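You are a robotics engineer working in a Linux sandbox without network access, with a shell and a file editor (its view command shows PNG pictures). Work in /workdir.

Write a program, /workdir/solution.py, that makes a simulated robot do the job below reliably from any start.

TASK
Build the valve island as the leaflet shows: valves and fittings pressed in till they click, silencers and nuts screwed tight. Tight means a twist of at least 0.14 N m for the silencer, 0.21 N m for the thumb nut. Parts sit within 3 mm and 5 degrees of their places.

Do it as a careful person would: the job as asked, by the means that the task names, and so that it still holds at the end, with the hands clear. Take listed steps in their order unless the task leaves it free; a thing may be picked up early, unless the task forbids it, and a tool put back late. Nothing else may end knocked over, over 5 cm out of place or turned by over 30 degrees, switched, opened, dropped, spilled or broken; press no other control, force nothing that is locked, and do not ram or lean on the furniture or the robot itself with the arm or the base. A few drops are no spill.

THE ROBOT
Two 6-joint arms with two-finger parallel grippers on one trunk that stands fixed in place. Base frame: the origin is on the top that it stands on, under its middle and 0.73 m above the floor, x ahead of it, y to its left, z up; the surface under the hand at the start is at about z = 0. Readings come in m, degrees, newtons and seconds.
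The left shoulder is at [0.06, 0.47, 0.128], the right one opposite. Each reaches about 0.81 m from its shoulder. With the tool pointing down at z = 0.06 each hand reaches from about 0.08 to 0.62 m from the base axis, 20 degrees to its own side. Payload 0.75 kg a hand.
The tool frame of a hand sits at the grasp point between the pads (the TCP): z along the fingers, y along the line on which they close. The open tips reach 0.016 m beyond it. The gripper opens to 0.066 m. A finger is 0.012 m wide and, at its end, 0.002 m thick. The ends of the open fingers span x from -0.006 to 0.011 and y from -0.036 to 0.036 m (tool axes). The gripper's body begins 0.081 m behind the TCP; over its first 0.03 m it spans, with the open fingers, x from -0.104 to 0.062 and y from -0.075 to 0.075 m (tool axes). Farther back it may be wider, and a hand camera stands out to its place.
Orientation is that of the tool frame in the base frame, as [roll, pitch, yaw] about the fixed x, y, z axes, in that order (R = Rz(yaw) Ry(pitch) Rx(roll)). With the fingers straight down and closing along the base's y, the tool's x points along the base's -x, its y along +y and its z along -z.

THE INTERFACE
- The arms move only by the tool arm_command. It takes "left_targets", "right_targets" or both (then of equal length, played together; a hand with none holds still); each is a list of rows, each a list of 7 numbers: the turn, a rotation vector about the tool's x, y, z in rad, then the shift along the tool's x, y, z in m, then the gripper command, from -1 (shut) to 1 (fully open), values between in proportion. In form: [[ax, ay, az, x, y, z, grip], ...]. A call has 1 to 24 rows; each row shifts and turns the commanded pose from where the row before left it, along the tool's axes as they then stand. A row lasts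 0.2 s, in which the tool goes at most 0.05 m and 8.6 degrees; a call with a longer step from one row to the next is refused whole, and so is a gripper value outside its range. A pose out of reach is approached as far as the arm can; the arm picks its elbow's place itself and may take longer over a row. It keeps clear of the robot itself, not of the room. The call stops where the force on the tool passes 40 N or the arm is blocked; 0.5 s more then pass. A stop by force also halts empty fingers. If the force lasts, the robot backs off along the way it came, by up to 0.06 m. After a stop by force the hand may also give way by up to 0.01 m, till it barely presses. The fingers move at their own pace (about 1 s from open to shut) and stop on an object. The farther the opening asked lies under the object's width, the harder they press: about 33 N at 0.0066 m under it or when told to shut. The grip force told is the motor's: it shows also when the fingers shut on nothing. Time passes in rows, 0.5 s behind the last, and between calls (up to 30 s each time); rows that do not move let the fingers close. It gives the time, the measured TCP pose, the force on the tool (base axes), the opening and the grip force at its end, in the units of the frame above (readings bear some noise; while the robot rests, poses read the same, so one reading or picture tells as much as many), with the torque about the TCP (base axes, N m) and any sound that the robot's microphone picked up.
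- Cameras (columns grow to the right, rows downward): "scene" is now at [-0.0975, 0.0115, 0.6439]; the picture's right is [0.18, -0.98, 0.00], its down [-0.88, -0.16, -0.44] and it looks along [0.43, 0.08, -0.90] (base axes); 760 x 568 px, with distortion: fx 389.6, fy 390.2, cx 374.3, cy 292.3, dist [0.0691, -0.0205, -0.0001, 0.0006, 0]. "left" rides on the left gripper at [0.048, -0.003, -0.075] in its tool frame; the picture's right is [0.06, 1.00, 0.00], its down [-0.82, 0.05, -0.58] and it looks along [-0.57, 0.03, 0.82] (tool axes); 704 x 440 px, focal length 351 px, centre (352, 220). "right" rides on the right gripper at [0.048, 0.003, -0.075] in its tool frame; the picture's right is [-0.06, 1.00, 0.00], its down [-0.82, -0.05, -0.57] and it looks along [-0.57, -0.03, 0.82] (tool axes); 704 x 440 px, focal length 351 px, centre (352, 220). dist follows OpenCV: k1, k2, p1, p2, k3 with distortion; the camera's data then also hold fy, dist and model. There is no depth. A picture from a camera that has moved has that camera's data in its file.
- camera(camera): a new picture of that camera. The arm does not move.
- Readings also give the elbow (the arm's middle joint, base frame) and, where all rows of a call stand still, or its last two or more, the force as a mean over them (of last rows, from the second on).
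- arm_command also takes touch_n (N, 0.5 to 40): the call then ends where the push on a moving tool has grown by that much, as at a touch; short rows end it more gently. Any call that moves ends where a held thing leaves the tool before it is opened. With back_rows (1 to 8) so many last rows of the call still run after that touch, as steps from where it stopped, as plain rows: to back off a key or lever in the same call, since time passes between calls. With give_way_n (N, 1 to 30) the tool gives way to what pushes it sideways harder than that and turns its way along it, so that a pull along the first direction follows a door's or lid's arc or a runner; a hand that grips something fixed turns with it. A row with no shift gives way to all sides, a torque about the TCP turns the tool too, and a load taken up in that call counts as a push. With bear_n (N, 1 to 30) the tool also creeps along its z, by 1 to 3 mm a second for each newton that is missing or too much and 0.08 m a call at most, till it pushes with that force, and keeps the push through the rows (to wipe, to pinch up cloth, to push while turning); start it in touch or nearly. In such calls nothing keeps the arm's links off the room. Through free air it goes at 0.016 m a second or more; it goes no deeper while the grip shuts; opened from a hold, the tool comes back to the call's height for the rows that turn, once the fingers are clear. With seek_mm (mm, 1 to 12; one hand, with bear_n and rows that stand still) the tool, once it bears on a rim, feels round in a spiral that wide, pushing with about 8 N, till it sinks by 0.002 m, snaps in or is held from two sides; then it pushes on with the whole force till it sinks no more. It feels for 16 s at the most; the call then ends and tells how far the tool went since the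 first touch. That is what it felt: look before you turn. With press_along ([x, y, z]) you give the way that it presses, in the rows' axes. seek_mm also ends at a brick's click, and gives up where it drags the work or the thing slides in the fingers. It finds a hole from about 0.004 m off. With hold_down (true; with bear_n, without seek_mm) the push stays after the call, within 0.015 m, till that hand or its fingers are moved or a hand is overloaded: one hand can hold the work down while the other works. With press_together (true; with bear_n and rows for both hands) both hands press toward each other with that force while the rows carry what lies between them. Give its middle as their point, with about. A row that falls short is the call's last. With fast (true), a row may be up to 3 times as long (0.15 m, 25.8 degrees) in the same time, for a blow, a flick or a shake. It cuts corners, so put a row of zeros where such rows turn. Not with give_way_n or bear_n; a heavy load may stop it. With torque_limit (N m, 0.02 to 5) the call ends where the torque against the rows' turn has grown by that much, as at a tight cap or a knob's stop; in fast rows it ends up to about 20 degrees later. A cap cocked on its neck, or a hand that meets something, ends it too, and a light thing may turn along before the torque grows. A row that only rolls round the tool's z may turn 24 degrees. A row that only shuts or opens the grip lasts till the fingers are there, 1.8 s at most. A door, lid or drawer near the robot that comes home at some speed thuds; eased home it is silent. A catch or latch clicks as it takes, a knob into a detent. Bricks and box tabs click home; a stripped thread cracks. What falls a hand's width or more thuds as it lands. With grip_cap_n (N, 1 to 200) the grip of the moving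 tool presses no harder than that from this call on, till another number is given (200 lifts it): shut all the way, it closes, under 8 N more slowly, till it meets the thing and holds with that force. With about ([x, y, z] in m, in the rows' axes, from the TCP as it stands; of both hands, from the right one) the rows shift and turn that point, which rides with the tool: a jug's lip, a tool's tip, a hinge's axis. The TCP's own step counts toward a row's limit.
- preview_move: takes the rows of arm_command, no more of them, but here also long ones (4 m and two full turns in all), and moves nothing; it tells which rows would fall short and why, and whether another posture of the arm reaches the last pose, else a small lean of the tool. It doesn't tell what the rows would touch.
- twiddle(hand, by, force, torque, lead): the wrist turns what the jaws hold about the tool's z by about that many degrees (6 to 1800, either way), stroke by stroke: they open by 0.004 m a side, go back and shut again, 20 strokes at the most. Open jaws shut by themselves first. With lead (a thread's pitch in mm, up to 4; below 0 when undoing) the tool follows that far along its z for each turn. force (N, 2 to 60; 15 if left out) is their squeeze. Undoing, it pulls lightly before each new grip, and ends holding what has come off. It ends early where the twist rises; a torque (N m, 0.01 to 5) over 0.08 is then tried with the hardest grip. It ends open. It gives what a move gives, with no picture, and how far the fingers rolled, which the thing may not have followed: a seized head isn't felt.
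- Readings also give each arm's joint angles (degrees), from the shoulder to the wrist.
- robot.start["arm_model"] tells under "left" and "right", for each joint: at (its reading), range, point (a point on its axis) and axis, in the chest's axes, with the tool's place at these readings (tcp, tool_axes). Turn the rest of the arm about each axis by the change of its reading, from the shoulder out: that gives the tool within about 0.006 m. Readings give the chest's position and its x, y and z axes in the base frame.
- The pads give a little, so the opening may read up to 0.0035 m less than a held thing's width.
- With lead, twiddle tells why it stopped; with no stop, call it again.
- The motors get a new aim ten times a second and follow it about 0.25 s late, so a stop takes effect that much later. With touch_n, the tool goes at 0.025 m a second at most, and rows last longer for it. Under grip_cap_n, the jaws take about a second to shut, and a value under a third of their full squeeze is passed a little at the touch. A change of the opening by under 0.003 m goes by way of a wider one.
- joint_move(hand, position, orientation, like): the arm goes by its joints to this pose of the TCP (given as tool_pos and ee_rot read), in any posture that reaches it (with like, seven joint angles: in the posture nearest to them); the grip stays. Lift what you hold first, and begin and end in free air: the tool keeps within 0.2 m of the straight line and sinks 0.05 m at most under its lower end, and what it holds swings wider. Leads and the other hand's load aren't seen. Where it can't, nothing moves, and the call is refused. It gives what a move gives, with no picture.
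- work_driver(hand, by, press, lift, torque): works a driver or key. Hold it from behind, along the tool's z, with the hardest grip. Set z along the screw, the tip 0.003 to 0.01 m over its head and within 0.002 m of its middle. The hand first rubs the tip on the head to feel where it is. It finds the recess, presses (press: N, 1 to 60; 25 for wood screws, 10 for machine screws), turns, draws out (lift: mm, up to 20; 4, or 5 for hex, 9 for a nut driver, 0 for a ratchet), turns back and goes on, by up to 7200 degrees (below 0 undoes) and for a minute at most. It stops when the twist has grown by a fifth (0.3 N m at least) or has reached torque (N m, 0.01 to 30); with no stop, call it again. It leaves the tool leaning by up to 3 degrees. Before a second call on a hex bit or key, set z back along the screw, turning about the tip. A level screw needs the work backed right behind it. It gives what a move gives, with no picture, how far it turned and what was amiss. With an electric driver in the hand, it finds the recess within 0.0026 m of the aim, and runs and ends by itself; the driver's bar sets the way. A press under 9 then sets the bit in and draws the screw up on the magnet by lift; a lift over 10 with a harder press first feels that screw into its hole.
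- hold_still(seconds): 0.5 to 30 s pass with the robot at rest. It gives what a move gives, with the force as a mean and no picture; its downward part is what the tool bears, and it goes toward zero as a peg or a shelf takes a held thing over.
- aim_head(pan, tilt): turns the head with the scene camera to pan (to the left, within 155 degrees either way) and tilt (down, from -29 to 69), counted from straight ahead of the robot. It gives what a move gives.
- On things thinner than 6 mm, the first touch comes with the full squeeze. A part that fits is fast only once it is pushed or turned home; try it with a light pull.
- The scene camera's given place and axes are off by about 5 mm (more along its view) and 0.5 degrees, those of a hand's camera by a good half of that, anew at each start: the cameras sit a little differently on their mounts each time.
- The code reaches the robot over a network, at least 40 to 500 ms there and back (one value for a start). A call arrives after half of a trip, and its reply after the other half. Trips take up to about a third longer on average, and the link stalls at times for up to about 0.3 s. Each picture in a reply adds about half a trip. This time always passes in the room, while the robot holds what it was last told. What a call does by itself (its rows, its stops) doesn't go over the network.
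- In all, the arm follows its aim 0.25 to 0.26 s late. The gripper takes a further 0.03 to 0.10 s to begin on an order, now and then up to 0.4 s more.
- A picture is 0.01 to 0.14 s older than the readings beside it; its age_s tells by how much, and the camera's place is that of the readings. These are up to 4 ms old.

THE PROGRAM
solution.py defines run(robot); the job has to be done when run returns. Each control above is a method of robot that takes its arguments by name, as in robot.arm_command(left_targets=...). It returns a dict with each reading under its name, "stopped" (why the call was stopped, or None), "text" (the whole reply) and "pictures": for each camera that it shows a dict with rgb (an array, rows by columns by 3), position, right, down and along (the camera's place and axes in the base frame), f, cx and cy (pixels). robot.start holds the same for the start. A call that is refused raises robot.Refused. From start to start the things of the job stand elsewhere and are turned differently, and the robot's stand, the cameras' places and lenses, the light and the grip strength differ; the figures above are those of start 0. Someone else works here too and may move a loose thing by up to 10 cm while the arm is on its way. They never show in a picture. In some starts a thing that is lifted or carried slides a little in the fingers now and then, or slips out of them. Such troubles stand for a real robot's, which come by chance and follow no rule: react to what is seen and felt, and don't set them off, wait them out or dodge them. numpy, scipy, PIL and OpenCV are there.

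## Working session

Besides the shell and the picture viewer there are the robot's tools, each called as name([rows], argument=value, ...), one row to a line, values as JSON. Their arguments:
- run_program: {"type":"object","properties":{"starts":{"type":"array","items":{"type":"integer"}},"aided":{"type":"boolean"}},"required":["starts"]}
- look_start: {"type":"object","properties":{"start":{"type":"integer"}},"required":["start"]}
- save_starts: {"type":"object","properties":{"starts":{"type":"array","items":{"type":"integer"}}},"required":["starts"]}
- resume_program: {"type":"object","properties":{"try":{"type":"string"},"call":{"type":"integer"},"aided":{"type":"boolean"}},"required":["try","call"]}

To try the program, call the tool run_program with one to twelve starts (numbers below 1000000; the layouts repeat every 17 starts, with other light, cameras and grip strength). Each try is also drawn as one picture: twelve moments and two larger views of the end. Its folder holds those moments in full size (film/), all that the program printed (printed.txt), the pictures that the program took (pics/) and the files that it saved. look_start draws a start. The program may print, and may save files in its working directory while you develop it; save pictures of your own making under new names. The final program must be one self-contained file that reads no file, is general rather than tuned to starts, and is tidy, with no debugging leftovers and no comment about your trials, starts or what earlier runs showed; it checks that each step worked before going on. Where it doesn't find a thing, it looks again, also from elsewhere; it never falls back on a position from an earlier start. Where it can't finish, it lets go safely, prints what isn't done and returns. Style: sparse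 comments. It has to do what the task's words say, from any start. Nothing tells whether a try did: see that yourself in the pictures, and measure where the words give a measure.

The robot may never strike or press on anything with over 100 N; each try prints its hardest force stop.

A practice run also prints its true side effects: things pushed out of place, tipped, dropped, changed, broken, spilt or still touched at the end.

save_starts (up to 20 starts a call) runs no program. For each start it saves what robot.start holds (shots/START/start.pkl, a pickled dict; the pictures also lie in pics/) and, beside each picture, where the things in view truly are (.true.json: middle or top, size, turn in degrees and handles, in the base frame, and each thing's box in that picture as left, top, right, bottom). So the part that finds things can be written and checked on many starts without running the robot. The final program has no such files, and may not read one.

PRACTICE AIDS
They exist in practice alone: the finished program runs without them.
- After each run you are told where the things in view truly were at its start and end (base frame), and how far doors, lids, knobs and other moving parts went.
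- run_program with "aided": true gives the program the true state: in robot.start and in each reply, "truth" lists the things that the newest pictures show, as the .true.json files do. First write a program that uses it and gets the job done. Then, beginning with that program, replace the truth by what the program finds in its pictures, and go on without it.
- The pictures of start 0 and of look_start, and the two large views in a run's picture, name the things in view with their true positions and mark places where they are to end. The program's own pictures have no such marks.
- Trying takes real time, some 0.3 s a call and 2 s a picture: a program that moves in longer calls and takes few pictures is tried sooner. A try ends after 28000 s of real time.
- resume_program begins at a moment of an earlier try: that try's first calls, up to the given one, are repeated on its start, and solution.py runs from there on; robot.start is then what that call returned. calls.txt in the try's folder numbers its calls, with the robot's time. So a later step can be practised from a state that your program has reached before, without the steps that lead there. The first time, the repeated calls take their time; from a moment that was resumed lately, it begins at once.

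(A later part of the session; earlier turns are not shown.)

```bash
cd /workdir && cat src/20_parts.py src/40_world.py src/50_room.py src/55_plan.py
```

```text
def slab(x, y, z0, z1):
    return np.vstack([lathe([(4, z0), (4, z1)], i * (x - 4), j * (y - 4), 12) for i in (-1, 1) for j in (-1, 1)])


def valve(colour):
    return Shape([(colour, block(-10.8, 10.8, -30, 30, 11, 36.8)), ('black', block(-10.7, 10.7, -30, -8.6, 36.8, 58.8)),
                  ('brass', lathe([(4.7, 0), (4.7, 11)], 0, -14.3, 16)), ('brass', lathe([(3, 0), (3, 11)], 0, 15.7, 16))])


def fingers(gap):
    tip = [(8.73, 0, 16), (-3.25, 0, 16), (6.73, 1.65, 16), (-3.25, 1.65, 16)]
    root = [(-16.2, 3.6, -20), (13.9, 17.8, -20), (13.9, 3.6, -20), (-16.2, 17.8, -20)]
    return [(np.array(tip + root) * MM + [0, gap / 2, 0]) * [1, side, 1] for side in (-1, 1)]


STATIONS = {'kick': -48, 'lift': -16, 'belt': 16, 'tape': 48}
SHAPES = {
    'manifold': Shape([('metal', slab(132, 50, 4.5, 24))]
                      + [('metal', lathe([(7.9, 24), (7.9, 49.8)], x, 30, 20)) for x in (-88, 88)]
                      + [('metal', lathe([(3.8, 49.8), (3.8, 75), (2.8, 76)], x, 30, 16)) for x in (-88, 88)],
                      [(x, y, 24, r) for x in STATIONS.values() for y, r in ((30, 4.3), (0, 5.8), (-36, 5.8))]
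                      + [(x, -26, 24, 5.9) for x in (-112, 112)], 3 * MM),
    'kick': valve('blue'), 'lift': valve('green'), 'belt': valve('yellow'), 'tape': valve('red'),
    'fitting': Shape([('brass', lathe([(4.8, 0), (4.8, 11)])), ('metal', lathe([(7.5, 11), (7.5, 25.7), (6.3, 27.2)])),
                      ('blue', lathe([(6.6, 27.2), (6.6, 31)]))], [(0, 0, 31, 2.8)]),
    'silencer': Shape([('brass', lathe([(4.3, 0), (4.3, 9.3)])), ('black', lathe([(12.8, 9.3), (12.8, 19.7)])),
                       ('bronze', lathe([(12, 19.7), (12, 45), (9, 51)]))]),
    'rail': Shape([('navy', slab(100, 11, 0, 5.4)), ('navy', block(-44.7, 44.7, -5.6, 5.6, 5.4, 29.5))],
                  [(x, 0, 5.4, 4.8) for x in (-88, 88)], 2 * MM),
    'nut': Shape([('brass', lathe([(8.7, 0), (8.7, 15)])), ('black', lathe([(13.8, 15), (13.8, 27)]))], [(0, 0, 27, 4.5)]),
    'long rack': Shape([('black', slab(100, 38, 0, 20))], step=3 * MM),
    'wide rack': Shape([('black', slab(88, 44, 0, 20))], step=3 * MM),
}
LEAN = np.radians(28)
ROUND = ('fitting', 'silencer', 'nut')
# The ways a part can lie, upright first: turns about its x and y.
RESTS = {'fitting': [(0, 0), (0, 90), (0, 180)], 'silencer': [(0, 0), (0, 92), (0, 180)], 'nut': [(0, 0), (0, 71), (0, 90), (0, 180)],
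         'rail': [(0, 0), (103, 0), (180, 0)], 'long rack': [(0, 0)], 'wide rack': [(0, 0)],
         **dict.fromkeys(STATIONS, [(0, 0), (0, 90), (0, -90), (90, 0), (-90, 0), (-44, 0), (45, 0), (-150, 0)])}


def resting(kind, rest, yaw, xy=(0, 0)):
    R = turn('xyz', [*rest, yaw])
    return rigid(R, [*xy, -(SHAPES[kind].points @ R[2]).min()])


# The leaflet's steps: each part with its seat on the manifold (mm).
STEPS = ([(name, (x, 14.2, 13)) for name, x in STATIONS.items()] + [('fitting', (x, -36, 13)) for x in STATIONS.values()]
         + [('silencer', (x, -26, 15)) for x in (-112, 112)] + [('rail', (0, 30, 50))] + [('nut', (x, 30, 55.5)) for x in (-88, 88)])


class Thing:
    def __init__(self, kind, T):
        self.kind, self.T, self.shape = kind, T, SHAPES[kind]
        self.slot = self.seat = None
        self.trust = self.turned = self.tries = 0
        self.running = []

    def middle(self):
        return apply(self.T, (self.shape.points.min(0) + self.shape.points.max(0)) / 2)

    def same(self, other):
        return self.kind == other.kind and np.linalg.norm((self.middle() - other.middle())[:2]) < 0.022

    def solids(self):
        return [apply(self.T, v) for v in self.shape.corners]


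def slid(T, d):
    return rigid(turn('z', np.degrees(d[2])) @ T[:3, :3], T[:3, 3] + [d[0], d[1], 0])


def joined(parts):
    solids = [(c, apply(T, v)) for shape, T in parts for c, v in zip(shape.colours, shape.corners)]
    holes = [(*(apply(T, np.array(h[:3]) * MM) / MM), h[3]) for shape, T in parts for h in shape.holes]
    return Shape(solids, holes, 2 * MM)


class Tracker:
    """One Kalman filter over the cameras' errors and the places of things on the table."""
    FLOOR = np.diag([0.004] * 3 + [0.6 * MM] * 3) ** 2

    def __init__(self):
        self.P = np.zeros((0, 0))
        self.members = []

    def add(self, member, doubt):
        if member not in self.members:
            member.slot = len(self.P) + np.arange(len(doubt))
            self.P = np.pad(self.P, (0, len(doubt)))
            self.members.append(member)
        self.P[member.slot, :] = self.P[:, member.slot] = 0
        self.loosen(member, doubt)

    def loosen(self, member, doubt):
        self.P[member.slot, member.slot] += np.square(doubt)

    def expect(self, camera, thing, d):
        return inv(camera.eye(camera.error + d[:-3])) @ slid(thing.T, d[-3:])

    def slope(self, camera, thing, d):
        T = self.expect(camera, thing, d)
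        return T, np.array([untwist(inv(T) @ self.expect(camera, thing, d + e)) for e in 1e-4 * np.eye(len(d))]).T / 1e-4

    def prior(self, camera, thing):
        idx = np.r_[camera.slot, thing.slot]
        T, J = self.slope(camera, thing, np.zeros(len(idx)))
        return T, np.linalg.inv(J @ self.P[np.ix_(idx, idx)] @ J.T + self.FLOOR)

    def update(self, camera, thing, T, H):
        idx = np.r_[camera.slot, thing.slot]
        gained = H - self.prior(camera, thing)[1]
        step = np.zeros(len(self.P))
        for _ in range(3):
            now, J = self.slope(camera, thing, step[idx])
            PJ = self.P[:, idx] @ J.T
            info = np.linalg.inv(J @ PJ[idx] + self.FLOOR)
            step = PJ @ info @ (untwist(inv(now) @ T) + J @ step[idx])
        self.P = self.P - PJ @ (info - info @ np.linalg.inv(info + gained) @ info) @ PJ.T
        self.P = (self.P + self.P.T) / 2
        for member in self.members:
            if isinstance(member, Thing):
                member.T = slid(member.T, step[member.slot])
            else:
                member.error = member.error + step[member.slot]


def locate(view, shape, prior, blocked):
    """The best fit within what the prior allows: pose, score and information."""
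    T0, info = prior
    spread = np.sqrt(np.linalg.eigvalsh(np.linalg.inv(info)[3:, 3:])[-1])
    distance = np.linalg.norm(apply(T0, shape.points.mean(0)))
    radius = np.clip(3 * spread / distance * view.f[0], 8, 130)
    spin = np.degrees(np.sqrt(np.linalg.inv(info)[2, 2])) if np.ptp(shape.points[:, :2], axis=0).max() > 0.04 else 0
    spins = np.arange(-min(spin // 1.2, 4), min(spin // 1.2, 4) + 1) * 2.5
    scales = (0.92, 0.96, 1, 1.04, 1.08) if radius > 40 else (1,)
    best = T0, 0.0, info
    for T in [T0] + search(view, shape, T0, radius, blocked, spins, scales, 5 if radius > 20 else 2):
        T, score, H = fit(view, shape, T, prior, blocked, (6, 3, 2))
        miss = untwist(inv(T0) @ T)
        score -= 0.004 * miss @ info @ miss
        if score > best[1]:
            best = T, score, H
    return best


def in_jaws(view, shape, last, first, lens, blocked):
    """Fits a held part, which may have slid or swivelled between the pads since it was first taken."""
    pads = np.array([0, 0, 0.01])

    def prior(T, doubt):
        G = lens @ T
        A = np.kron(np.eye(2), G[:3, :3].T)
        A[3:, :3] = np.cross(apply(inv(G), pads), G[:3, :3]).T
        return T, np.linalg.inv(A @ np.diag(np.square(doubt)) @ A.T)

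    def evidence(found):
        miss = untwist(inv(first) @ found[0])
        shown = min(outline(view, shape, found[0], blocked)[3].sum() / size, 1.1)
        return (found[1] - 0.3) * shown - 0.012 * miss @ wide[1] @ miss + 0.04 * (found is steady)

    size = max(outline(view, shape, first, blocked)[3].sum(), 10)
    steady, kept = (fit(view, shape, T, prior(T, [0.012, 0.03, 0.012, 1.5 * MM, 0.6 * MM, 1.5 * MM]), blocked, (5, 3, 2)) for T in (last, first))
    poses = [inv(lens) @ rigid(None, [0, 0, dz * MM]) @ about(pads, turn('y', a)) @ lens @ first for a in range(-20, 21, 4) for dz in (-4, 0, 4, 8, 12)]
    wide = prior(first, [0.015, 0.15, 0.015, 4 * MM, 0.7 * MM, 7 * MM])
    slipped = [fit(view, shape, shifted(view, P, mid, mid + shift), wide, blocked, (4, 3, 2)) for P, mid, shift in slide(view, shape, poses, 22, blocked)[:6]]
    return max([steady, kept] + slipped, key=evidence)[:2]


def fixtures(arms):
    """The mast and the arms' feet."""
    solids = [lathe([(52, 0), (52, 15)]), block(-36, 36, -36, 36, 0, 70)]
    solids += [lathe([(23, z - 50), (23, z)], -0.33 * (z - 70)) for z in range(100, 451, 50)]
    for arm in arms:
        x, y = arm.chain.base[:2] / MM
        solids += [lathe([(112, 0), (112, 22)], x, y), lathe([(72, 0), (72, 165)], x, y), block(x - 210, x, y - 65, y + 65, 0, 70)]
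    return solids


@lru_cache
def hand(gap):
    """Points on the hand in its own frame, and the room that each should be given."""
    pts = []
    for h in (0, 5, 11, 18, 26, 35, 45, 56, 68, 82):
        for x in np.linspace(max(-5 - 0.33 * h, -30), min(10 + 0.12 * h, 18), 3 + h // 25):
            pts += [(x, side * min(gap / 2 + y, 75), 16 - h) for y in np.linspace(0.1 * h, 2 + 0.45 * h, 2 + h // 25) for side in (-1, 1)]
    pts += [(x, y, -81) for x in range(-40, 30, 23) for y in range(-75, 76, 25)]
    pts += [(x, y, z) for x, z in ((48, -70), (62, -81), (62, -110), (-70, -85), (-104, -92), (-130, -120), (-130, -155)) for y in (-32, 0, 32)]
    pts += [(x, y, z) for x, y in ((-45, -45), (-45, 45), (45, -45), (45, 45), (0, -75), (0, 75)) for z in (-115, -160, -210)]
    pts = np.array(pts) * MM
    return pts, 0.03 * (16 * MM - pts[:, 2])


class Room:
    """What stands on the table, as upright boxes and cylinders."""

    def __init__(self, solids):
        rows = []
        for v in solids:
            (x, y), (w, h), angle = cv2.minAreaRect(np.float32(v[:, :2]))
            r = min(w, h) / 2 if len(v) > 30 and abs(w - h) < 0.3 * MM else 0
            rows.append((x, y, np.cos(np.radians(angle)), np.sin(np.radians(angle)), w / 2 - r, h / 2 - r, r, v[:, 2].max()))
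        self.rows = np.array(rows)

    def distances(self, pts, far=0.06):
        x, y, _, _, w, h, r, top = self.rows.T
        low, high = pts.min(0), pts.max(0)
        near = (np.hypot(np.clip(x, low[0], high[0]) - x, np.clip(y, low[1], high[1]) - y) < np.hypot(w, h) + r + far) & (top > low[2] - far)
        x, y, c, s, w, h, r, top = self.rows[near].T
        dx, dy, up = pts[:, :1] - x, pts[:, 1:2] - y, pts[:, 2:] - top
        flat = corner(np.abs(dx * c + dy * s) - w, np.abs(dy * c - dx * s) - h) - r
        return corner(flat, up).min(1, initial=far)

    def clearance(self, T, gap):
        pts, pad = hand(round(gap / MM))
        pts = apply(T, pts)
        return min((np.minimum(self.distances(pts[k], 0.03), pts[k, 2] + 3 * MM) - pad[k]).min() for k in (pad < 1.5 * MM, pad >= 1.5 * MM))


def corner(a, b):
    return np.where((a > 0) & (b > 0), np.sqrt(a * a + b * b), np.maximum(a, b))


# Where to hold a part: point (mm), roll and yaw of the jaws, width, how far the fingertips may pass the point, and extra cost.
GRIPS = {'fitting': [((0, 0, 19), 0, 0, 15, (4, 2), 0)] + [((0, 0, 15.5), roll, 0, 31, (4.5,), 1) for roll in (-90, 90)],
         'silencer': [((0, 0, 31), 0, 0, 24, (9, 5), 0)] + [((0, 0, 25.5), roll, 0, 51, (6,), 1) for roll in (-90, 90)],
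         'nut': [((0, 0, 21), 0, 0, 27.6, (10, 4), 0)] + [((0, 0, 13.5), roll, 0, 27, (7,), 1) for roll in (-90, 90)],
         'rail': [((x, 0, 17), 0, 0, 11.2, (7,), abs(x) / 15) for x in (0, -25, 25)],
         **dict.fromkeys(STATIONS, [((0, 0, 24), 0, yaw, 21.6 if yaw % 180 else 60, (9, 5), 0.3 * (yaw % 180 > 0)) for yaw in (0, 90, 180, 270)]
                         + [((0, 2, 24), roll, 0, 25.8, (7,), 1) for roll in (-90, 90)])}
# How far above its seat a part meets the manifold (m).
ENTRY = {'fitting': 0.011, 'silencer': 0.009, 'rail': 0.026, 'nut': 0.0205, **dict.fromkeys(STATIONS, 0.011)}
# Length of the thread (mm) and the twist asked for.
THREADS = {'silencer': (5, 0.14), 'nut': (8, 0.21)}
PITCH = 1.25


class Grasp:
    def __init__(self, kind, T, point, width, spare=0.016, cost=0.0):
        self.kind, self.T, self.point, self.width, self.cost = kind, T, point, width, cost
        self.wide, self.loose = min(width + spare, 0.066), min(width + (0.014 if kind in THREADS else 0.008), 0.066)
        self.slant = np.degrees(np.arccos(np.clip(-T[2, 2], -1, 1)))

    def poses(self, W):
        spins = range(0, 360, 15) if self.kind in ROUND else (0, 180) if self.kind == 'rail' else (0,)
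        return [W @ rigid(turn('z', spin)) @ self.T for spin in spins]


@lru_cache
def grasps(kind):
    found = []
    for point, roll, yaw, width, bites, cost in GRIPS[kind]:
        pitches = (0, 10, 20, 30) if kind == 'rail' else (0, 10, 20, 30, 40, 45, 50, 70, 90, 120, 135)
        if roll:
            pitches = (0,) if kind in ROUND else (70, 90, 110)
        point = np.array(point) * MM
        for pitch in sorted({*pitches, *np.negative(pitches)}, key=abs):
            T = rigid(turn('x', roll), point) @ pointing(np.zeros(3), yaw, pitch)
            ways = [(2 * (kind not in THREADS), bite, 16, 0.5 * k) for k, bite in enumerate(bites)]
            if roll or abs(pitch) in (0, 70, 90):
                ways += [(x, bites[-1], 8, 2.5) for x in (-2, 2, 6)]
            found += [Grasp(kind, T @ rigid(None, [-x * MM, 0, (bite - 16) * MM]), point, width * MM, spare * MM, cost + more) for x, bite, spare, more in ways]
    return found


def above(arm, T, height, slanting=True):
    """The way to a pose: straight down at last, along the fingers before that."""
    back = slanting * max(height - 0.03, 0) * T[:3, 2] / T[2, 2] * [1, 1, 0]
    lifted = moved(T, back + [0, 0, height])
    return arm.leaned(lifted, (T if slanting else lifted)[:3, 3])


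def strain(arm, T, gap, room, lift, give=0.0):
    """What it costs to put the hand there; infinite where it can't go."""
    if T[2, 2] > -0.6 or abs(T[2, 1]) > 0.35:
        return np.inf
    margin = arm.margin(T) + give / MM
    if margin > 0 and lift:
        margin = min(margin, arm.margin(raised(T, lift)) + give / MM)
    clear = room.clearance(T, gap) + give if margin > 0 else -1
    if clear < 0:
        return np.inf
    return 2 / (1 + margin / 1.5) + 3 / (1 + clear / (2 * MM)) + np.arccos(min(-T[2, 2], 1)) + 0.05 * abs(arm.solve(T)[5])


class Planner:
    def __init__(self, arms, fixed, island, things, failures):
        self.arms, self.fixed, self.island, self.things, self.failures = arms, fixed, island, things, failures
        self.memo = {}

    def room(self, without=None):
        if without not in self.memo:
            self.memo[without] = Room(self.fixed + [v for t in self.things + [self.island] if t is not without for v in t.solids()])
        return self.memo[without]

    def best(self, arm, grasp, poses, gap, part, lift=0.03):
        costs = [strain(arm, T, gap, self.room(part), lift) for T in poses]
        costs = [c + 1.5 * sum(side == arm.side and np.abs(F - T).max() < 0.3 and np.abs(F - T)[:, 3].max() < 0.015 for side, F in self.failures)
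                 if c < np.inf else c for c, T in zip(costs, poses)]
        return costs

    def take(self, arm, grasp, part, W):
        poses = grasp.poses(W)
        costs = self.best(arm, grasp, poses, grasp.wide, part)
        return min(costs) + grasp.cost, poses[np.argmin(costs)]

    def give(self, arm, grasp, part, seat):
        """Cost, tool pose at the seat and, for a screw, the degrees that one stroke can turn it."""
        if grasp.slant > 35:
            return np.inf, None, 0
        poses = grasp.poses(self.island.T @ rigid(None, np.array(seat) * MM))
        costs = np.array(self.best(arm, grasp, poses, grasp.loose, part, ENTRY[grasp.kind] + 0.008))
        strokes = np.zeros(len(poses))
        if grasp.kind in THREADS:
            rolls = [arm.solve(T)[5] if c < 2.6 + np.radians(grasp.slant) else np.nan for T, c in zip(poses, costs)]
            for k in range(len(poses)):
                while strokes[k] < 300 and 0 < rolls[k - int(strokes[k] / 15) - 1] - rolls[k - int(strokes[k] / 15)] < 1:
                    strokes[k] += 15
            costs = np.where(strokes >= 45, 0.3 * costs + 150 / (strokes + 1) + grasp.slant / 12, np.inf)
        else:
            mouth = np.array([seat]) * MM + [0, 0, ENTRY[grasp.kind] + MM]
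            for k in np.flatnonzero(costs < costs.min() + 0.5):
                eye = (inv(self.island.T) @ raised(poses[k], 0.03) @ arm.lens)[:3, 3]
                costs[k] += 0.5 * self.island.shape.hides(eye, mouth)[0]
            costs += grasp.slant / 25 + 2 * (grasp.slant > 25)
        k = np.argmin(costs)
        return costs[k], poses[k], strokes[k]

    def sweep(self, arm, part, way):
        """How far the hand can turn round a screw from where it is: clockwise (1) or back (-1)."""
        T, pivot, roll = arm.pose(), apply(arm.pose() @ arm.G, np.zeros(3)), arm.q[5] - 0.1 * way
        for degrees in range(15, 316, 15):
            P = about(pivot, turn('z', -degrees * way)) @ T
            if strain(arm, P, arm.gap, self.room(part), 0, MM) == np.inf or (arm.solve(P)[5] - roll) * way < 0:
                break
            roll = arm.solve(P)[5]
        return degrees - 15

    def gives(self, part, seat):
        key = part.kind, seat
        if key not in self.memo:
            found = [(self.give(arm, g, part, seat)[0], arm, g) for arm in self.arms for g in grasps(part.kind)]
            self.memo[key] = sorted((f for f in found if f[0] < np.inf), key=lambda f: f[0] + f[2].cost)
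        return self.memo[key]

    def direct(self, part, W, seats, most=None):
        """The cheapest way from W into one of the seats: cost, arm, grasp, tool pose at W, seat."""
        best = np.inf, None, None, None, None
        for seat in seats:
            for cost, arm, grasp in self.gives(part, seat)[:most]:
                if cost + grasp.cost + 0.3 > best[0]:
                    break
                more, T = self.take(arm, grasp, part, W)
                if cost + more < best[0]:
                    best = cost + more, arm, grasp, T, seat
        return best

    def spots(self, part, arms):
        """Free places on the table, those that these arms reach well first."""
        grid = np.array([(x, y, 0.0) for x in np.arange(0.08, 0.5, 0.02) for y in np.arange(-0.38, 0.39, 0.02)])
        free = self.room(part).distances(grid) - (0.02 if part.kind in ROUND else 0.03)
        cost = sum(np.abs(np.linalg.norm((grid - arm.chain.base)[:, :2], axis=1) - 0.38) ** 2 for arm in arms) - free
        chosen = []
        for k in np.argsort(cost):
            if free[k] > 0.01 and len(chosen) < 9 and all(np.linalg.norm(grid[k] - c) > 0.045 for c in chosen):
                chosen.append(grid[k])
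        return chosen

    def onward(self, part, W, seats):
        """Roughly what it costs to go on from there."""
        if W[2, 2] > 0.9:
            return min(self.direct(part, W, seats[:1], 3)[0], 20) if seats else 0
        righting = [g for g in grasps(part.kind) if 38 < g.slant - (80 if W[2, 2] < -0.5 else 0) < 56 and g.cost < 0.4]
        return 20 - 10 * W[2, 2] + min([20] + [self.take(arm, g, part, W)[0] for arm in self.arms for g in righting])

    def set_down(self, arm, grasp, part, seats):
        """The best place to leave the part for a new grip: cost and tool pose."""
        takers = {arm} | {next(iter(self.gives(part, seat)), (0, arm))[1] for seat in seats[:1]}
        best = np.inf, None
        for rest in RESTS[part.kind]:
            poses = grasp.poses(resting(part.kind, rest, 0))
            P = min(poses, key=lambda T: T[2, 2] + abs(T[2, 1]))
            if P[2, 2] > -0.6 or best[0] < 20 * (rest != (0, 0)):
                continue
            for spot in self.spots(part, takers):
                for yaw in range(0, 360, 30):
                    T = rigid(turn('z', yaw), spot) @ P
                    W = T @ inv(grasp.T)
                    cost = self.best(arm, grasp, [T], grasp.wide, part)[0]
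                    if cost < best[0]:
                        free = self.room(part).distances(apply(W, np.vstack([part.shape.p[::20], part.shape.points[::3]]))).min()
                        cost += 0.02 / free if free > 0.012 else np.inf
                    if cost < best[0]:
                        key = part, np.round(W[:3, 2:] if part.kind in ROUND else W, 3).tobytes()
                        if key not in self.memo:
                            self.memo[key] = self.onward(part, W, seats)
                        cost += self.memo[key]
                    if cost < best[0]:
                        best = cost, T
        return best

    def by_table(self, part, seats):
        best = np.inf, None, None, None, None
        for low, high in ((0, 56), (56, 100), (100, 180)):
            for arm in self.arms:
                takes = [(*self.take(arm, g, part, part.T), g) for g in grasps(part.kind) if low <= g.slant < high]
                for cost, T, grasp in sorted(takes, key=lambda t: t[0])[:5]:
                    if cost + 3 + 20 * (low > 0) < best[0]:
                        cost += 1.5 + self.set_down(arm, grasp, part, seats)[0]
                        if cost < best[0]:
                            best = cost, arm, grasp, T, None
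        return best

    def clear_way(self, part):
        """A move that takes away a loose neighbour which keeps the fingers from the part."""
        gaps = [(np.linalg.norm(t.middle() - part.middle()), t) for t in self.things if t is not part and t.kind in GRIPS]
        for gap, other in sorted(gaps, key=lambda g: g[0]):
            without = Planner(self.arms, self.fixed, self.island, [t for t in self.things if t is not other], self.failures)
            if gap < 0.13 and any(without.take(arm, g, part, part.T)[0] < np.inf for arm in self.arms for g in grasps(part.kind)):
                move = self.by_table(other, [])
                if move[0] < np.inf:
                    return *move, other
        return np.inf, None, None, None, None, None

    def next_move(self, todo):
        """Part, arm, grasp, tool pose and seat; no seat where the part has to be set down first."""
        with open('plans.pkl', 'ab') as f: pickle.dump(([a.error for a in self.arms], self.fixed, self.island.T, [(t.kind, t.T, t.trust) for t in self.things], self.failures, todo), f)  # dbg
        parts = [(t, [seat for kind, seat in todo if kind == t.kind]) for t in self.things if any(kind == t.kind for kind, _ in todo)]
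        moves = [(*self.direct(part, part.T, seats), part) for part, seats in parts]
        if min((m[0] for m in moves), default=0) > 5:
            moves += [(*self.by_table(part, seats), part) for part, seats in parts]
        if min((m[0] for m in moves), default=0) == np.inf:
            moves += [self.clear_way(part) for part, _ in parts]
        cost, arm, grasp, T, seat, part = min(moves, key=lambda m: m[0], default=[np.inf] + [None] * 5)
        log('plan %.1f' % cost, part and part.kind, arm and arm.side, grasp and (round(grasp.width / MM), round(grasp.slant), grasp.cost), seat)  # dbg
        return (part, arm, grasp, T, seat) if cost < np.inf else None
```

```bash
cd /workdir && cat src/45_survey.py src/60_watch.py; cat dev/smoke.py dev/inj.py dev/c6.py src/15_dbg.py build.sh
```

```text
class Overhead(View):
    """A picture turned as if its camera looked straight down on the table."""
    PIXEL, FAR, SIDE = 1.6 * MM, 0.66, 0.45

    def __init__(self, view, eye):
        self.eye = rigid(np.array([[0., -1, 0], [-1, 0, 0], [0, 0, -1]]), eye[:3, 3])
        self.h, self.w = 440, 560
        self.f = np.full(2, eye[2, 3] / self.PIXEL)
        self.c = np.array([self.SIDE - eye[1, 3], self.FAR - eye[0, 3]]) / self.PIXEL
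        rays = self.ray(pixels(self)) @ self.eye[:3, :3].T @ eye[:3, :3]
        self.img = view.sample(np.clip(view.project(rays), -9, 2000))


def pixels(view):
    return np.stack(np.meshgrid(np.arange(view.w), np.arange(view.h)), -1)


def ramp(x, a, b):
    return np.clip((x - a) / (b - a), 0, 1)


def in_axes(R, doubt):
    """Information in a thing's axes from doubts about turn and shift in other axes."""
    A = np.kron(np.eye(2), R)
    return A.T @ np.diag(1 / np.square(doubt)) @ A


def refit(view, eye, shape, W, blocked=None, reach=(3, 2)):
    """Fits a thing that stays on its support."""
    T = inv(eye) @ W
    T, score, _ = fit(view, shape, T, (T, in_axes(W[:3, :3], [1e-3, 1e-3, 0.1, 0.005, 0.005, 1e-4])), blocked, reach)
    return eye @ T, score


def find_manifold(view, eye, shape, near, radius):
    top = Overhead(view, eye)
    poses = [inv(top.eye) @ rigid(turn('z', yaw), [*near, 0]) for yaw in range(0, 360, 3)]
    found = []
    for T, _, shift in slide(top, shape, poses, radius / top.PIXEL, None)[:16]:
        W = moved(top.eye @ T, -0.96 * top.PIXEL * np.array([shift[1], shift[0], 0]))
        found += [refit(view, eye, shape, W @ rigid(turn('z', half)), None, (4, 2)) for half in (0, 180)]
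    return max(found, key=lambda f: f[1])


def find_leaflet(view, eye):
    """The sheet leans back and bears four by two dark drawings; gives the middle of its lower edge."""
    def sheet(across, up):
        return np.array([(v * np.sin(LEAN), u, v * np.cos(LEAN)) for u in across for v in up]) * MM

    grey = cv2.GaussianBlur(np.log(view.img.mean(2) + 5), (0, 0), 2)
    columns, rows = [-154, -52, 50, 152], (68, 196)
    dark = sheet(columns, rows)
    light = [sheet(np.add(columns, du), np.add(rows, dv)) for du, dv in ((0, -45), (5, 42), (50, -20), (-50, -20))]
    grid = np.stack(np.meshgrid(np.arange(0.38, 0.7, 0.005), np.arange(-0.4, 0.4, 0.005), [0]), -1).reshape(-1, 1, 3)
    best = None, 0.1
    for yaw in range(-30, 31, 3):
        d, *l = (view.sample(view.project(apply(inv(eye), grid + p @ turn('z', yaw).T)), grey) for p in [dark] + light)
        score = np.minimum(np.min(l, 0) - d, 0.7).mean(1)
        if score.max() > best[1]:
            best = rigid(turn('z', yaw), grid[score.argmax(), 0]), score.max()
    return best


class Scan:
    """Finds loose things in one picture by matching drawings of them with its colours."""
    TINTS = {'blue': 0, 'navy': 0, 'green': 1, 'red': 2, 'yellow': 3, 'bronze': 3, 'brass': 3, 'black': 4}

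    def __init__(self, view, eye, blocked):
        self.view, self.eye, self.blocked = view, eye, blocked
        x, y, _ = view.ground(eye, pixels(view)).transpose(2, 0, 1)
        self.table = (x > -0.1) & (x < 0.66) & (np.abs(y) < 0.62) & (np.hypot(x, y) < 0.76) & (blocked == 0)
        white = np.percentile(view.img[self.table], 60, 0) if self.table.any() else 255
        hue, colour, light = cv2.split(cv2.cvtColor(np.float32(view.img / white), cv2.COLOR_RGB2HSV))
        vivid = ramp(colour, 0.15, 0.4) * ramp(light, 0.12, 0.22)
        self.maps = [vivid * ramp(np.abs((hue - h + 180) % 360 - 180), w + 8, w) for h, w in ((222, 20), (137, 25), (2, 14), (42, 14))]
        self.maps.append(ramp(light, 0.66, 0.5) * (1 - vivid))
        self.free = [np.float32(blocked == 0) for _ in self.maps]

    def paint(self, shape, W, size, origin=(0, 0)):
        tints = [self.TINTS.get(c, 8) + 1 for c in shape.colours]
        canvas = shape.draw(self.view, inv(self.eye) @ W, np.zeros(size, np.uint8), tints, origin)
        return {t - 1: np.uint8(canvas == t) for t in set(tints) - {9}}

    def hide(self, shape, W):
        for tint, mask in self.paint(shape, W, self.table.shape).items():
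            self.free[tint] *= 1 - cv2.dilate(mask, np.ones((5, 5)))

    def match(self, shape, W, main, reach):
        """The share of overlap between drawing and colours at the best shift, and the pose there."""
        uv = self.view.project(apply(inv(self.eye) @ W, shape.points))
        low, high = np.floor(uv.min(0)).astype(int) - 5, np.ceil(uv.max(0)).astype(int) + 6
        if (high - low).max() > 900:
            return 0.0, W
        size, middle = tuple(high - low + 2 * reach), tuple((low + high - 1) / 2)
        both, either = 0, 1e-3
        for tint, mask in self.paint(shape, W, (high - low)[::-1], low).items():
            free = cv2.getRectSubPix(self.free[tint], size, middle)
            seen = cv2.getRectSubPix(self.maps[tint], size, middle) * free
            around = cv2.dilate(mask, np.ones((9, 9))) if tint == main else mask
            hit, near, shown = (cv2.matchTemplate(a, np.float32(b), cv2.TM_CCORR) for a, b in ((seen, mask), (seen, around), (free, mask)))
            both = both + 2 * hit
            either = either + near + 0.6 * shown + 0.4 * mask.sum()
        _, score, _, at = cv2.minMaxLoc(both / either)
        a, b = self.view.ground(self.eye, [middle, np.add(middle, at) - reach], apply(W, shape.points)[:, 2].mean())
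        return score, moved(W, b - a)

    def main(self, kind):
        k = {'fitting': 2, 'silencer': 2, 'nut': 1, 'rail': 1}.get(kind, 0)
        return self.TINTS[SHAPES[kind].colours[k]], SHAPES[kind].corners[k]

    def guesses(self, kind, count, floor):
        shape = SHAPES[kind]
        main, body = self.main(kind)
        width = np.sort(np.ptp(body, axis=0))[1] * self.view.f[0] / self.eye[2, 3] / 1.2
        blobs = self.maps[main] * self.free[main]
        blobs = (cv2.GaussianBlur(blobs, (0, 0), width / 3) - 0.7 * cv2.blur(blobs, (int(4 * width),) * 2)) * self.table
        peaks = np.argwhere((blobs > 0.08) & (blobs == cv2.dilate(blobs, np.ones((int(1.5 * width),) * 2))))
        long = np.ptp(shape.points[:, 0]) > 0.1
        for v, u in sorted(peaks, key=lambda p: -blobs[tuple(p)])[:count + 3]:
            found = []
            for rest in RESTS[kind]:
                yaws = [0] if kind in ROUND and rest[1] % 180 == 0 else range(0, 360 if rest[0] == 103 else 180, 5) if long else range(0, 360, 15)
                tried = []
                for yaw in yaws:
                    W = resting(kind, rest, yaw)
                    centre = apply(W, body.mean(0))
                    z = centre[2] + ('rack' not in kind) * floor(self.view.ground(self.eye, (u, v), centre[2] + 0.022))
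                    W = moved(W, self.view.ground(self.eye, (u, v), z) - centre)
                    tried.append(self.match(shape, W, main, int(width * (0.6 if kind in ROUND else 1.3))))
                for overlap, W in sorted(tried, key=lambda t: -t[0])[:2]:
                    if overlap > 0.35:
                        W, edges = refit(self.view, self.eye, shape, W, self.blocked)
                        found.append((max(overlap, self.match(shape, W, main, 1)[0]) + 0.4 * edges - 0.08 * (rest != (0, 0)), kind, W, main))
                if any(f[0] > 1.05 for f in found):
                    break
            if found:
                yield max(found, key=lambda f: f[0])

    def find(self, wanted, floor):
        """Large things first, so that their colours aren't taken for small ones."""
        things = []
        for group in (('long rack', 'wide rack'), ('rail',), ('silencer', *STATIONS), ('nut',), ('fitting',)):
            guesses = [g for kind in group if kind in wanted for g in self.guesses(kind, wanted.count(kind), floor)]
            for worth, kind, W, main in sorted(guesses, key=lambda g: -g[0]):
                overlap = self.match(SHAPES[kind], W, main, 1)[0]
                DEBUG.append((kind, W, worth, overlap))  # dbg
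                if sum(t.kind == kind for t in things) < wanted.count(kind) and min(overlap + 0.3, worth) > (0.7 if kind == 'fitting' else 0.87):
                    things.append(Thing(kind, W))
                    self.hide(SHAPES[kind], W)
        return things


class Watch:
    """Knows what stands where, and keeps that up to date from the pictures."""

    def __init__(self, robot):
        self.arms = [Arm(robot, side) for side in ('left', 'right')]
        self.head = Head(robot)
        self.tracker = Tracker()
        for camera in self.arms + [self.head]:
            self.tracker.add(camera, camera.DOUBT)
        self.todo = list(STEPS)
        self.built = [(SHAPES['manifold'], np.eye(4))]
        self.island = None
        self.fixed = self.screens = fixtures(self.arms)
        self.things, self.phantoms, self.failures = [], [], []

    def planner(self):
        return Planner(self.arms, self.fixed, self.island, self.things, self.failures)

    def seat(self, seat):
        return self.island.T @ rigid(None, np.array(seat) * MM)

    def see(self, camera, thing, view, blocked):
        """Where the picture shows the thing, or None if it isn't near its expected place."""
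        prior = self.tracker.prior(camera, thing)
        T, score, H = locate(view, thing.shape, prior, blocked)
        if score < 0.5 and thing is self.island:
            P = self.tracker.P.copy()
            self.tracker.loosen(thing, [0.01, 0.01, 0.08])
            wider = locate(view, thing.shape, self.tracker.prior(camera, thing), blocked)
            log('  wider %.2f %.2f' % (score, wider[1]))  # dbg
            if wider[1] > score + 0.06:
                T, score, H = wider
            else:
                self.tracker.P = P
        log('  see', dump(view, [(thing.shape, T)], blocked, thing.kind), thing.kind, '%.2f' % score, fmt(inv(prior[0]) @ T))  # dbg
        if score < 0.38:
            return None
        self.tracker.update(camera, thing, T, H)
        return camera.eye() @ T

    def screened(self, view, arm, shape, T, blocked):
        """The mask, with those edges of a part added that the island hides."""
        idx, uv = outline(view, shape, T)[:2]
        eye, blocked = inv(self.island.T) @ arm.eye(), blocked.copy()
        for u, v in uv[self.island.shape.hides(eye[:3, 3], apply(eye @ T, shape.p[idx]), 0.5 * MM)]:
            cv2.circle(blocked, (int(u), int(v)), 6, 1, -1)
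        return blocked

    def look(self, arm):
        view = arm.look()
        self.tracker.loosen(arm, arm.DOUBT * (0.025 + 0.05 * min(np.linalg.norm(arm.q - arm.looked), 2)))
        arm.looked = arm.q
        blocked = arm.shade(view)
        if arm.load:
            T = inv(arm.lens) @ arm.G
            T, score = in_jaws(view, arm.load.shape, T, inv(arm.lens) @ arm.taken, arm.lens, self.screened(view, arm, arm.load.shape, T, blocked))
            log('  held', dump(view, [(arm.load.shape, T)], blocked, 'held'), '%.2f' % score, fmt(arm.lens @ T @ inv(arm.G)), 'gap %.1f' % (arm.gap / MM))  # dbg
            if score < 0.35 or arm.gap < arm.grasp.width - 5 * MM:
                raise Setback(f'the {arm.load.kind} is not held as it should be')
            arm.G = arm.lens @ T
            blocked = cv2.dilate(arm.load.shape.draw(view, T, blocked), np.ones((5, 5)))
        return view, blocked

    def jolted(self):
        self.tracker.loosen(self.island, [1.5 * MM, 1.5 * MM, 0.015])

    def see_island(self, arm, view=None, blocked=None):
        if view is None:
            view, blocked = self.look(arm)
        blocked = blocked.copy()
        for part in self.things:
            for height in (0, 0.008) if part.seat else ():
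                blocked |= cv2.dilate(part.shape.draw(view, inv(arm.eye()) @ raised(self.seat(part.seat), height), 0 * blocked), np.ones((9, 9)))
        M = self.see(arm, self.island, view, blocked)
        if M is None:
            raise Setback('the manifold is not where it was')
        return M

    def wanted(self):
        return ['long rack', 'wide rack'] + [kind for kind, _ in self.todo]

    def floor(self, p):
        for thing in [self.island] + [t for t in self.things if 'rack' in t.kind]:
            plate = thing.shape.corners[0].max(0)
            if (np.abs(apply(inv(thing.T), p)[:2]) < plate[:2] - 0.008).all():
                return plate[2]
        return 0.0

    def scan(self, view, eye, blocked=0):
        scan = Scan(view, eye, masked(view, eye, self.screens) | blocked)
        wanted = self.wanted()
        for thing in [self.island] + self.phantoms + [t for t in self.things if t.seat]:
            scan.hide(thing.shape, thing.T)
            if thing.seat:
                wanted.remove(thing.kind)
        found = scan.find(wanted, self.floor)
        log('  scan', dump(view, [(t.shape, inv(eye) @ t.T) for t in found], None, 'scan'), len(found), 'of', len(wanted), *['%s lies' % t.kind for t in found if t.T[2, 2] < 0.9])  # dbg
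        return found

    def notice(self, found):
        """What was found replaces what was known, unless that was seen from nearer."""
        ranked = [t for t in self.things if t.seat]
        ranked += [next((t for t in self.things if t.trust > f.trust and t.same(f)), f) for f in found]
        ranked += [t for t in self.things if not any(t.same(r) for r in ranked)]
        self.things = []
        for thing in ranked:
            if thing not in self.things and sum(t.kind == thing.kind for t in self.things) < self.wanted().count(thing.kind):
                self.things.append(thing)

    def survey(self, parts=True):
        view = self.head.look()
        if self.island is None:
            leaflet = find_leaflet(view, view.read)[0]
            if leaflet is not None:
                self.fixed = self.fixed + [apply(leaflet, block(z * np.tan(LEAN) - 8, 195, -215, 215, 0, z + 15)) for z in range(0, 260, 15)]
                self.screens = self.screens + [apply(leaflet, [(z * np.tan(LEAN), y, z) for z in (0.03, 0.3) for y in (-0.215, 0.215)])]
            self.island = Thing('manifold', rigid(None, [0.3, 0, 0]))
        kept = 0 if self.island.slot is None else refit(view, self.head.eye(), self.island.shape, self.island.T)[1]
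        if kept < 0.62:
            W, score = find_manifold(view, self.head.eye(), self.island.shape, self.island.T[:2, 3], 0.25)
            log('  manifold %.2f %.2f' % (kept, score), fmt(W))  # dbg
            if max(kept, score) < 0.45:
                raise Setback('the manifold is not in sight')
            if score > kept + 0.03:
                self.island.T = rigid(turn('z', np.degrees(np.arctan2(W[1, 0], W[0, 0]))), [*W[:2, 3], 0])
                self.tracker.add(self.island, [0.012, 0.012, 0.03])
        self.jolted()
        self.see(self.head, self.island, view, None)
        for thing in self.things:
            if thing.seat:
                thing.T = self.seat(thing.seat)
        if parts:
            self.notice(self.scan(view, self.head.eye()))

    def see_part(self, arm, part):
        """Looks for a loose part at its place; if it isn't so, the picture tells what is there instead."""
        view, blocked = self.look(arm)
        before = part.T
        W = self.see(arm, part, view, blocked)
        if W is not None and part.trust < 2:
            scan = Scan(view, arm.eye(), blocked)
            overlap = scan.match(part.shape, W, scan.main(part.kind)[0], 1)[0]
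            log('  overlap %.2f' % overlap)  # dbg
            W = W if overlap > 0.55 else None
        if W is None:
            found = [t for t in self.scan(view, arm.eye(), blocked) if t.kind == part.kind]
            self.things.remove(part)
            if not any(t.same(part) for t in found):
                self.phantoms.append(Thing(part.kind, before))
            for thing in found:
                thing.trust = 1
            self.notice(found)
            raise Setback(f'the {part.kind} is not as it was seen')
        part.trust = 2
        return W

    def height_in_seat(self, arm, part):
        """How far the part stands above its seat, or None if it isn't there."""
        view, blocked = self.look(arm)
        M = self.see_island(arm, view, blocked)
        S = inv(arm.eye()) @ M @ rigid(None, np.array(part.seat) * MM)
        blocked = self.screened(view, arm, part.shape, S, blocked)
        prior = S, np.diag(1 / np.square([0.02, 0.02, 0.01, 0.5 * MM, 0.5 * MM, 0.008]))
        T, score, _ = max((fit(view, part.shape, S @ rigid(None, [0, 0, h]), prior, blocked, (4, 2)) for h in np.arange(0, ENTRY[part.kind] + 0.002, 0.003)),
                          key=lambda f: f[1])
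        log('  seated', dump(view, [(part.shape, T)], blocked, 'seated'), '%.2f' % score, fmt(inv(S) @ T))  # dbg
        return (inv(S) @ T)[2, 3] if score > 0.4 and (inv(S) @ T)[2, 3] > -5 * MM else None


def run(robot):
    job = Job(robot); job.park(); job.survey()
    job.things = [t for t in job.things]
    job.wanted = lambda: ['long rack', 'wide rack'] + [k for k, _ in STEPS]
    job.todo = [s for s in STEPS if s[0] == 'silencer'][:1]
    job.work()


import random
_follow, _pick, _survey = Arm.follow, Job.pick, Job.survey
RNG, PLAN, SEEN = random.Random(), {'n': None, 'p': 0, 'left': 4}, []


def follow(self, path, step=0.028, **options):
    if self.load and not self.load.seat and PLAN['n'] is not None:
        PLAN['n'] -= 1
        if PLAN['n'] < 0:
            PLAN['n'] = None; PLAN['left'] -= 1
            _follow(self, path[:max(1, int(len(path) * RNG.uniform(.3, 1.05)))], step)
            log('INJECT', self.load.kind, (self.pose() @ self.G)[:3, 3])
            self.jaws(0.066); self.jaws(0); SEEN.append(self.load.kind)
            raise Setback('injected drop')
    return _follow(self, path, step, **options)


def pick(self, arm, part, grasp, T):
    PLAN['n'] = RNG.choice([0, 1, 2, 2, 3, 4]) if RNG.random() < PLAN['p'] and PLAN['left'] > 0 and part.T[2, 2] > .9 else None
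    return _pick(self, arm, part, grasp, T)


def survey(self, parts=True):
    if SEEN:
        SEEN.pop(); r = self.head.robot.camera(camera='scene')
        log('  TRUTH', *['%s %s t%d y%d' % (t['name'], np.round(t['centre'], 3), t['tilt'], t['yaw']) for t in r.get('truth') or [] if t['tilt'] > 8 and t['name'] != 'leaflet'])
    return _survey(self, parts)


Arm.follow, Job.pick, Job.survey = follow, pick, survey
_run = run


def run(robot):
    RNG.seed(int(robot.start['pictures']['scene']['rgb'].sum()))
    PLAN['p'] = RNG.choice(RATES)
    log('RATE', PLAN['p'])
    _run(robot)


RATES = [0, .3, .3]
from calls import *
C=calls(sorted(glob.glob('/workdir/runs/*_start'+sys.argv[1]))[-1]); rows=[]
for sd,q0,a0,aims,q,F,M,st,n,g,who in C:
    if who!='track' or g>-.99: continue
    A=ARMS[sd]; T0,T=A.chain.forward(q0),A.chain.forward(q); r=np.degrees(rotvec(T[:3,:3]@T0[:3,:3].T))
    if r[2]<-3 and np.linalg.norm((T-T0)[:3,3])<.03 and T[2,3]<.1:
        M=np.array(M); h=np.cross(T[:3,1],[0,0,1])
        rows.append('%4.0f sl%2.0f tool%5.2f  z%5.2f h%5.2f y%5.2f F%s'%(r[2],np.degrees(np.arccos(-T[2,2])),-M@T[:3,2],M[2],M@h,M@T[:3,1],np.round(F).astype(int)))
print(*rows[int(sys.argv[2]):],sep='\n')
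import os, time, pickle, traceback  # dbg
np.set_printoptions(precision=2, suppress=True, linewidth=200)  # dbg
DEBUG, COUNT, STARTED = [], [0], time.time()  # dbg
def log(*a):  # dbg
    with open('out.txt', 'a') as f: print(*a, file=f)  # dbg
def fmt(T): x = untwist(T); return ' '.join('%.1f' % v for v in np.r_[np.degrees(x[:3]), x[3:] * 1e3])  # dbg
def dump(view, items, blocked=None, tag=''):  # dbg
    im = cv2.resize(np.ascontiguousarray(view.rgb[..., ::-1]), None, fx=2, fy=2, interpolation=cv2.INTER_CUBIC)  # dbg
    for s, T in items:  # dbg
        for u, v in outline(view, s, T, blocked)[1]: cv2.circle(im, (int(u * 2 + 1), int(v * 2 + 1)), 1, (255, 0, 255), -1)  # dbg
    COUNT[0] += 1; cv2.imwrite('d%03d_%s.jpg' % (COUNT[0], tag.replace(' ', '')), im, [1, 80]); return '#%d' % COUNT[0]  # dbg
#!/bin/bash
cd /workdir; cat src/*.py > dev/core.py; cat dev/core.py "$@" > solution.py; python -m py_compile solution.py && wc -l solution.py
```

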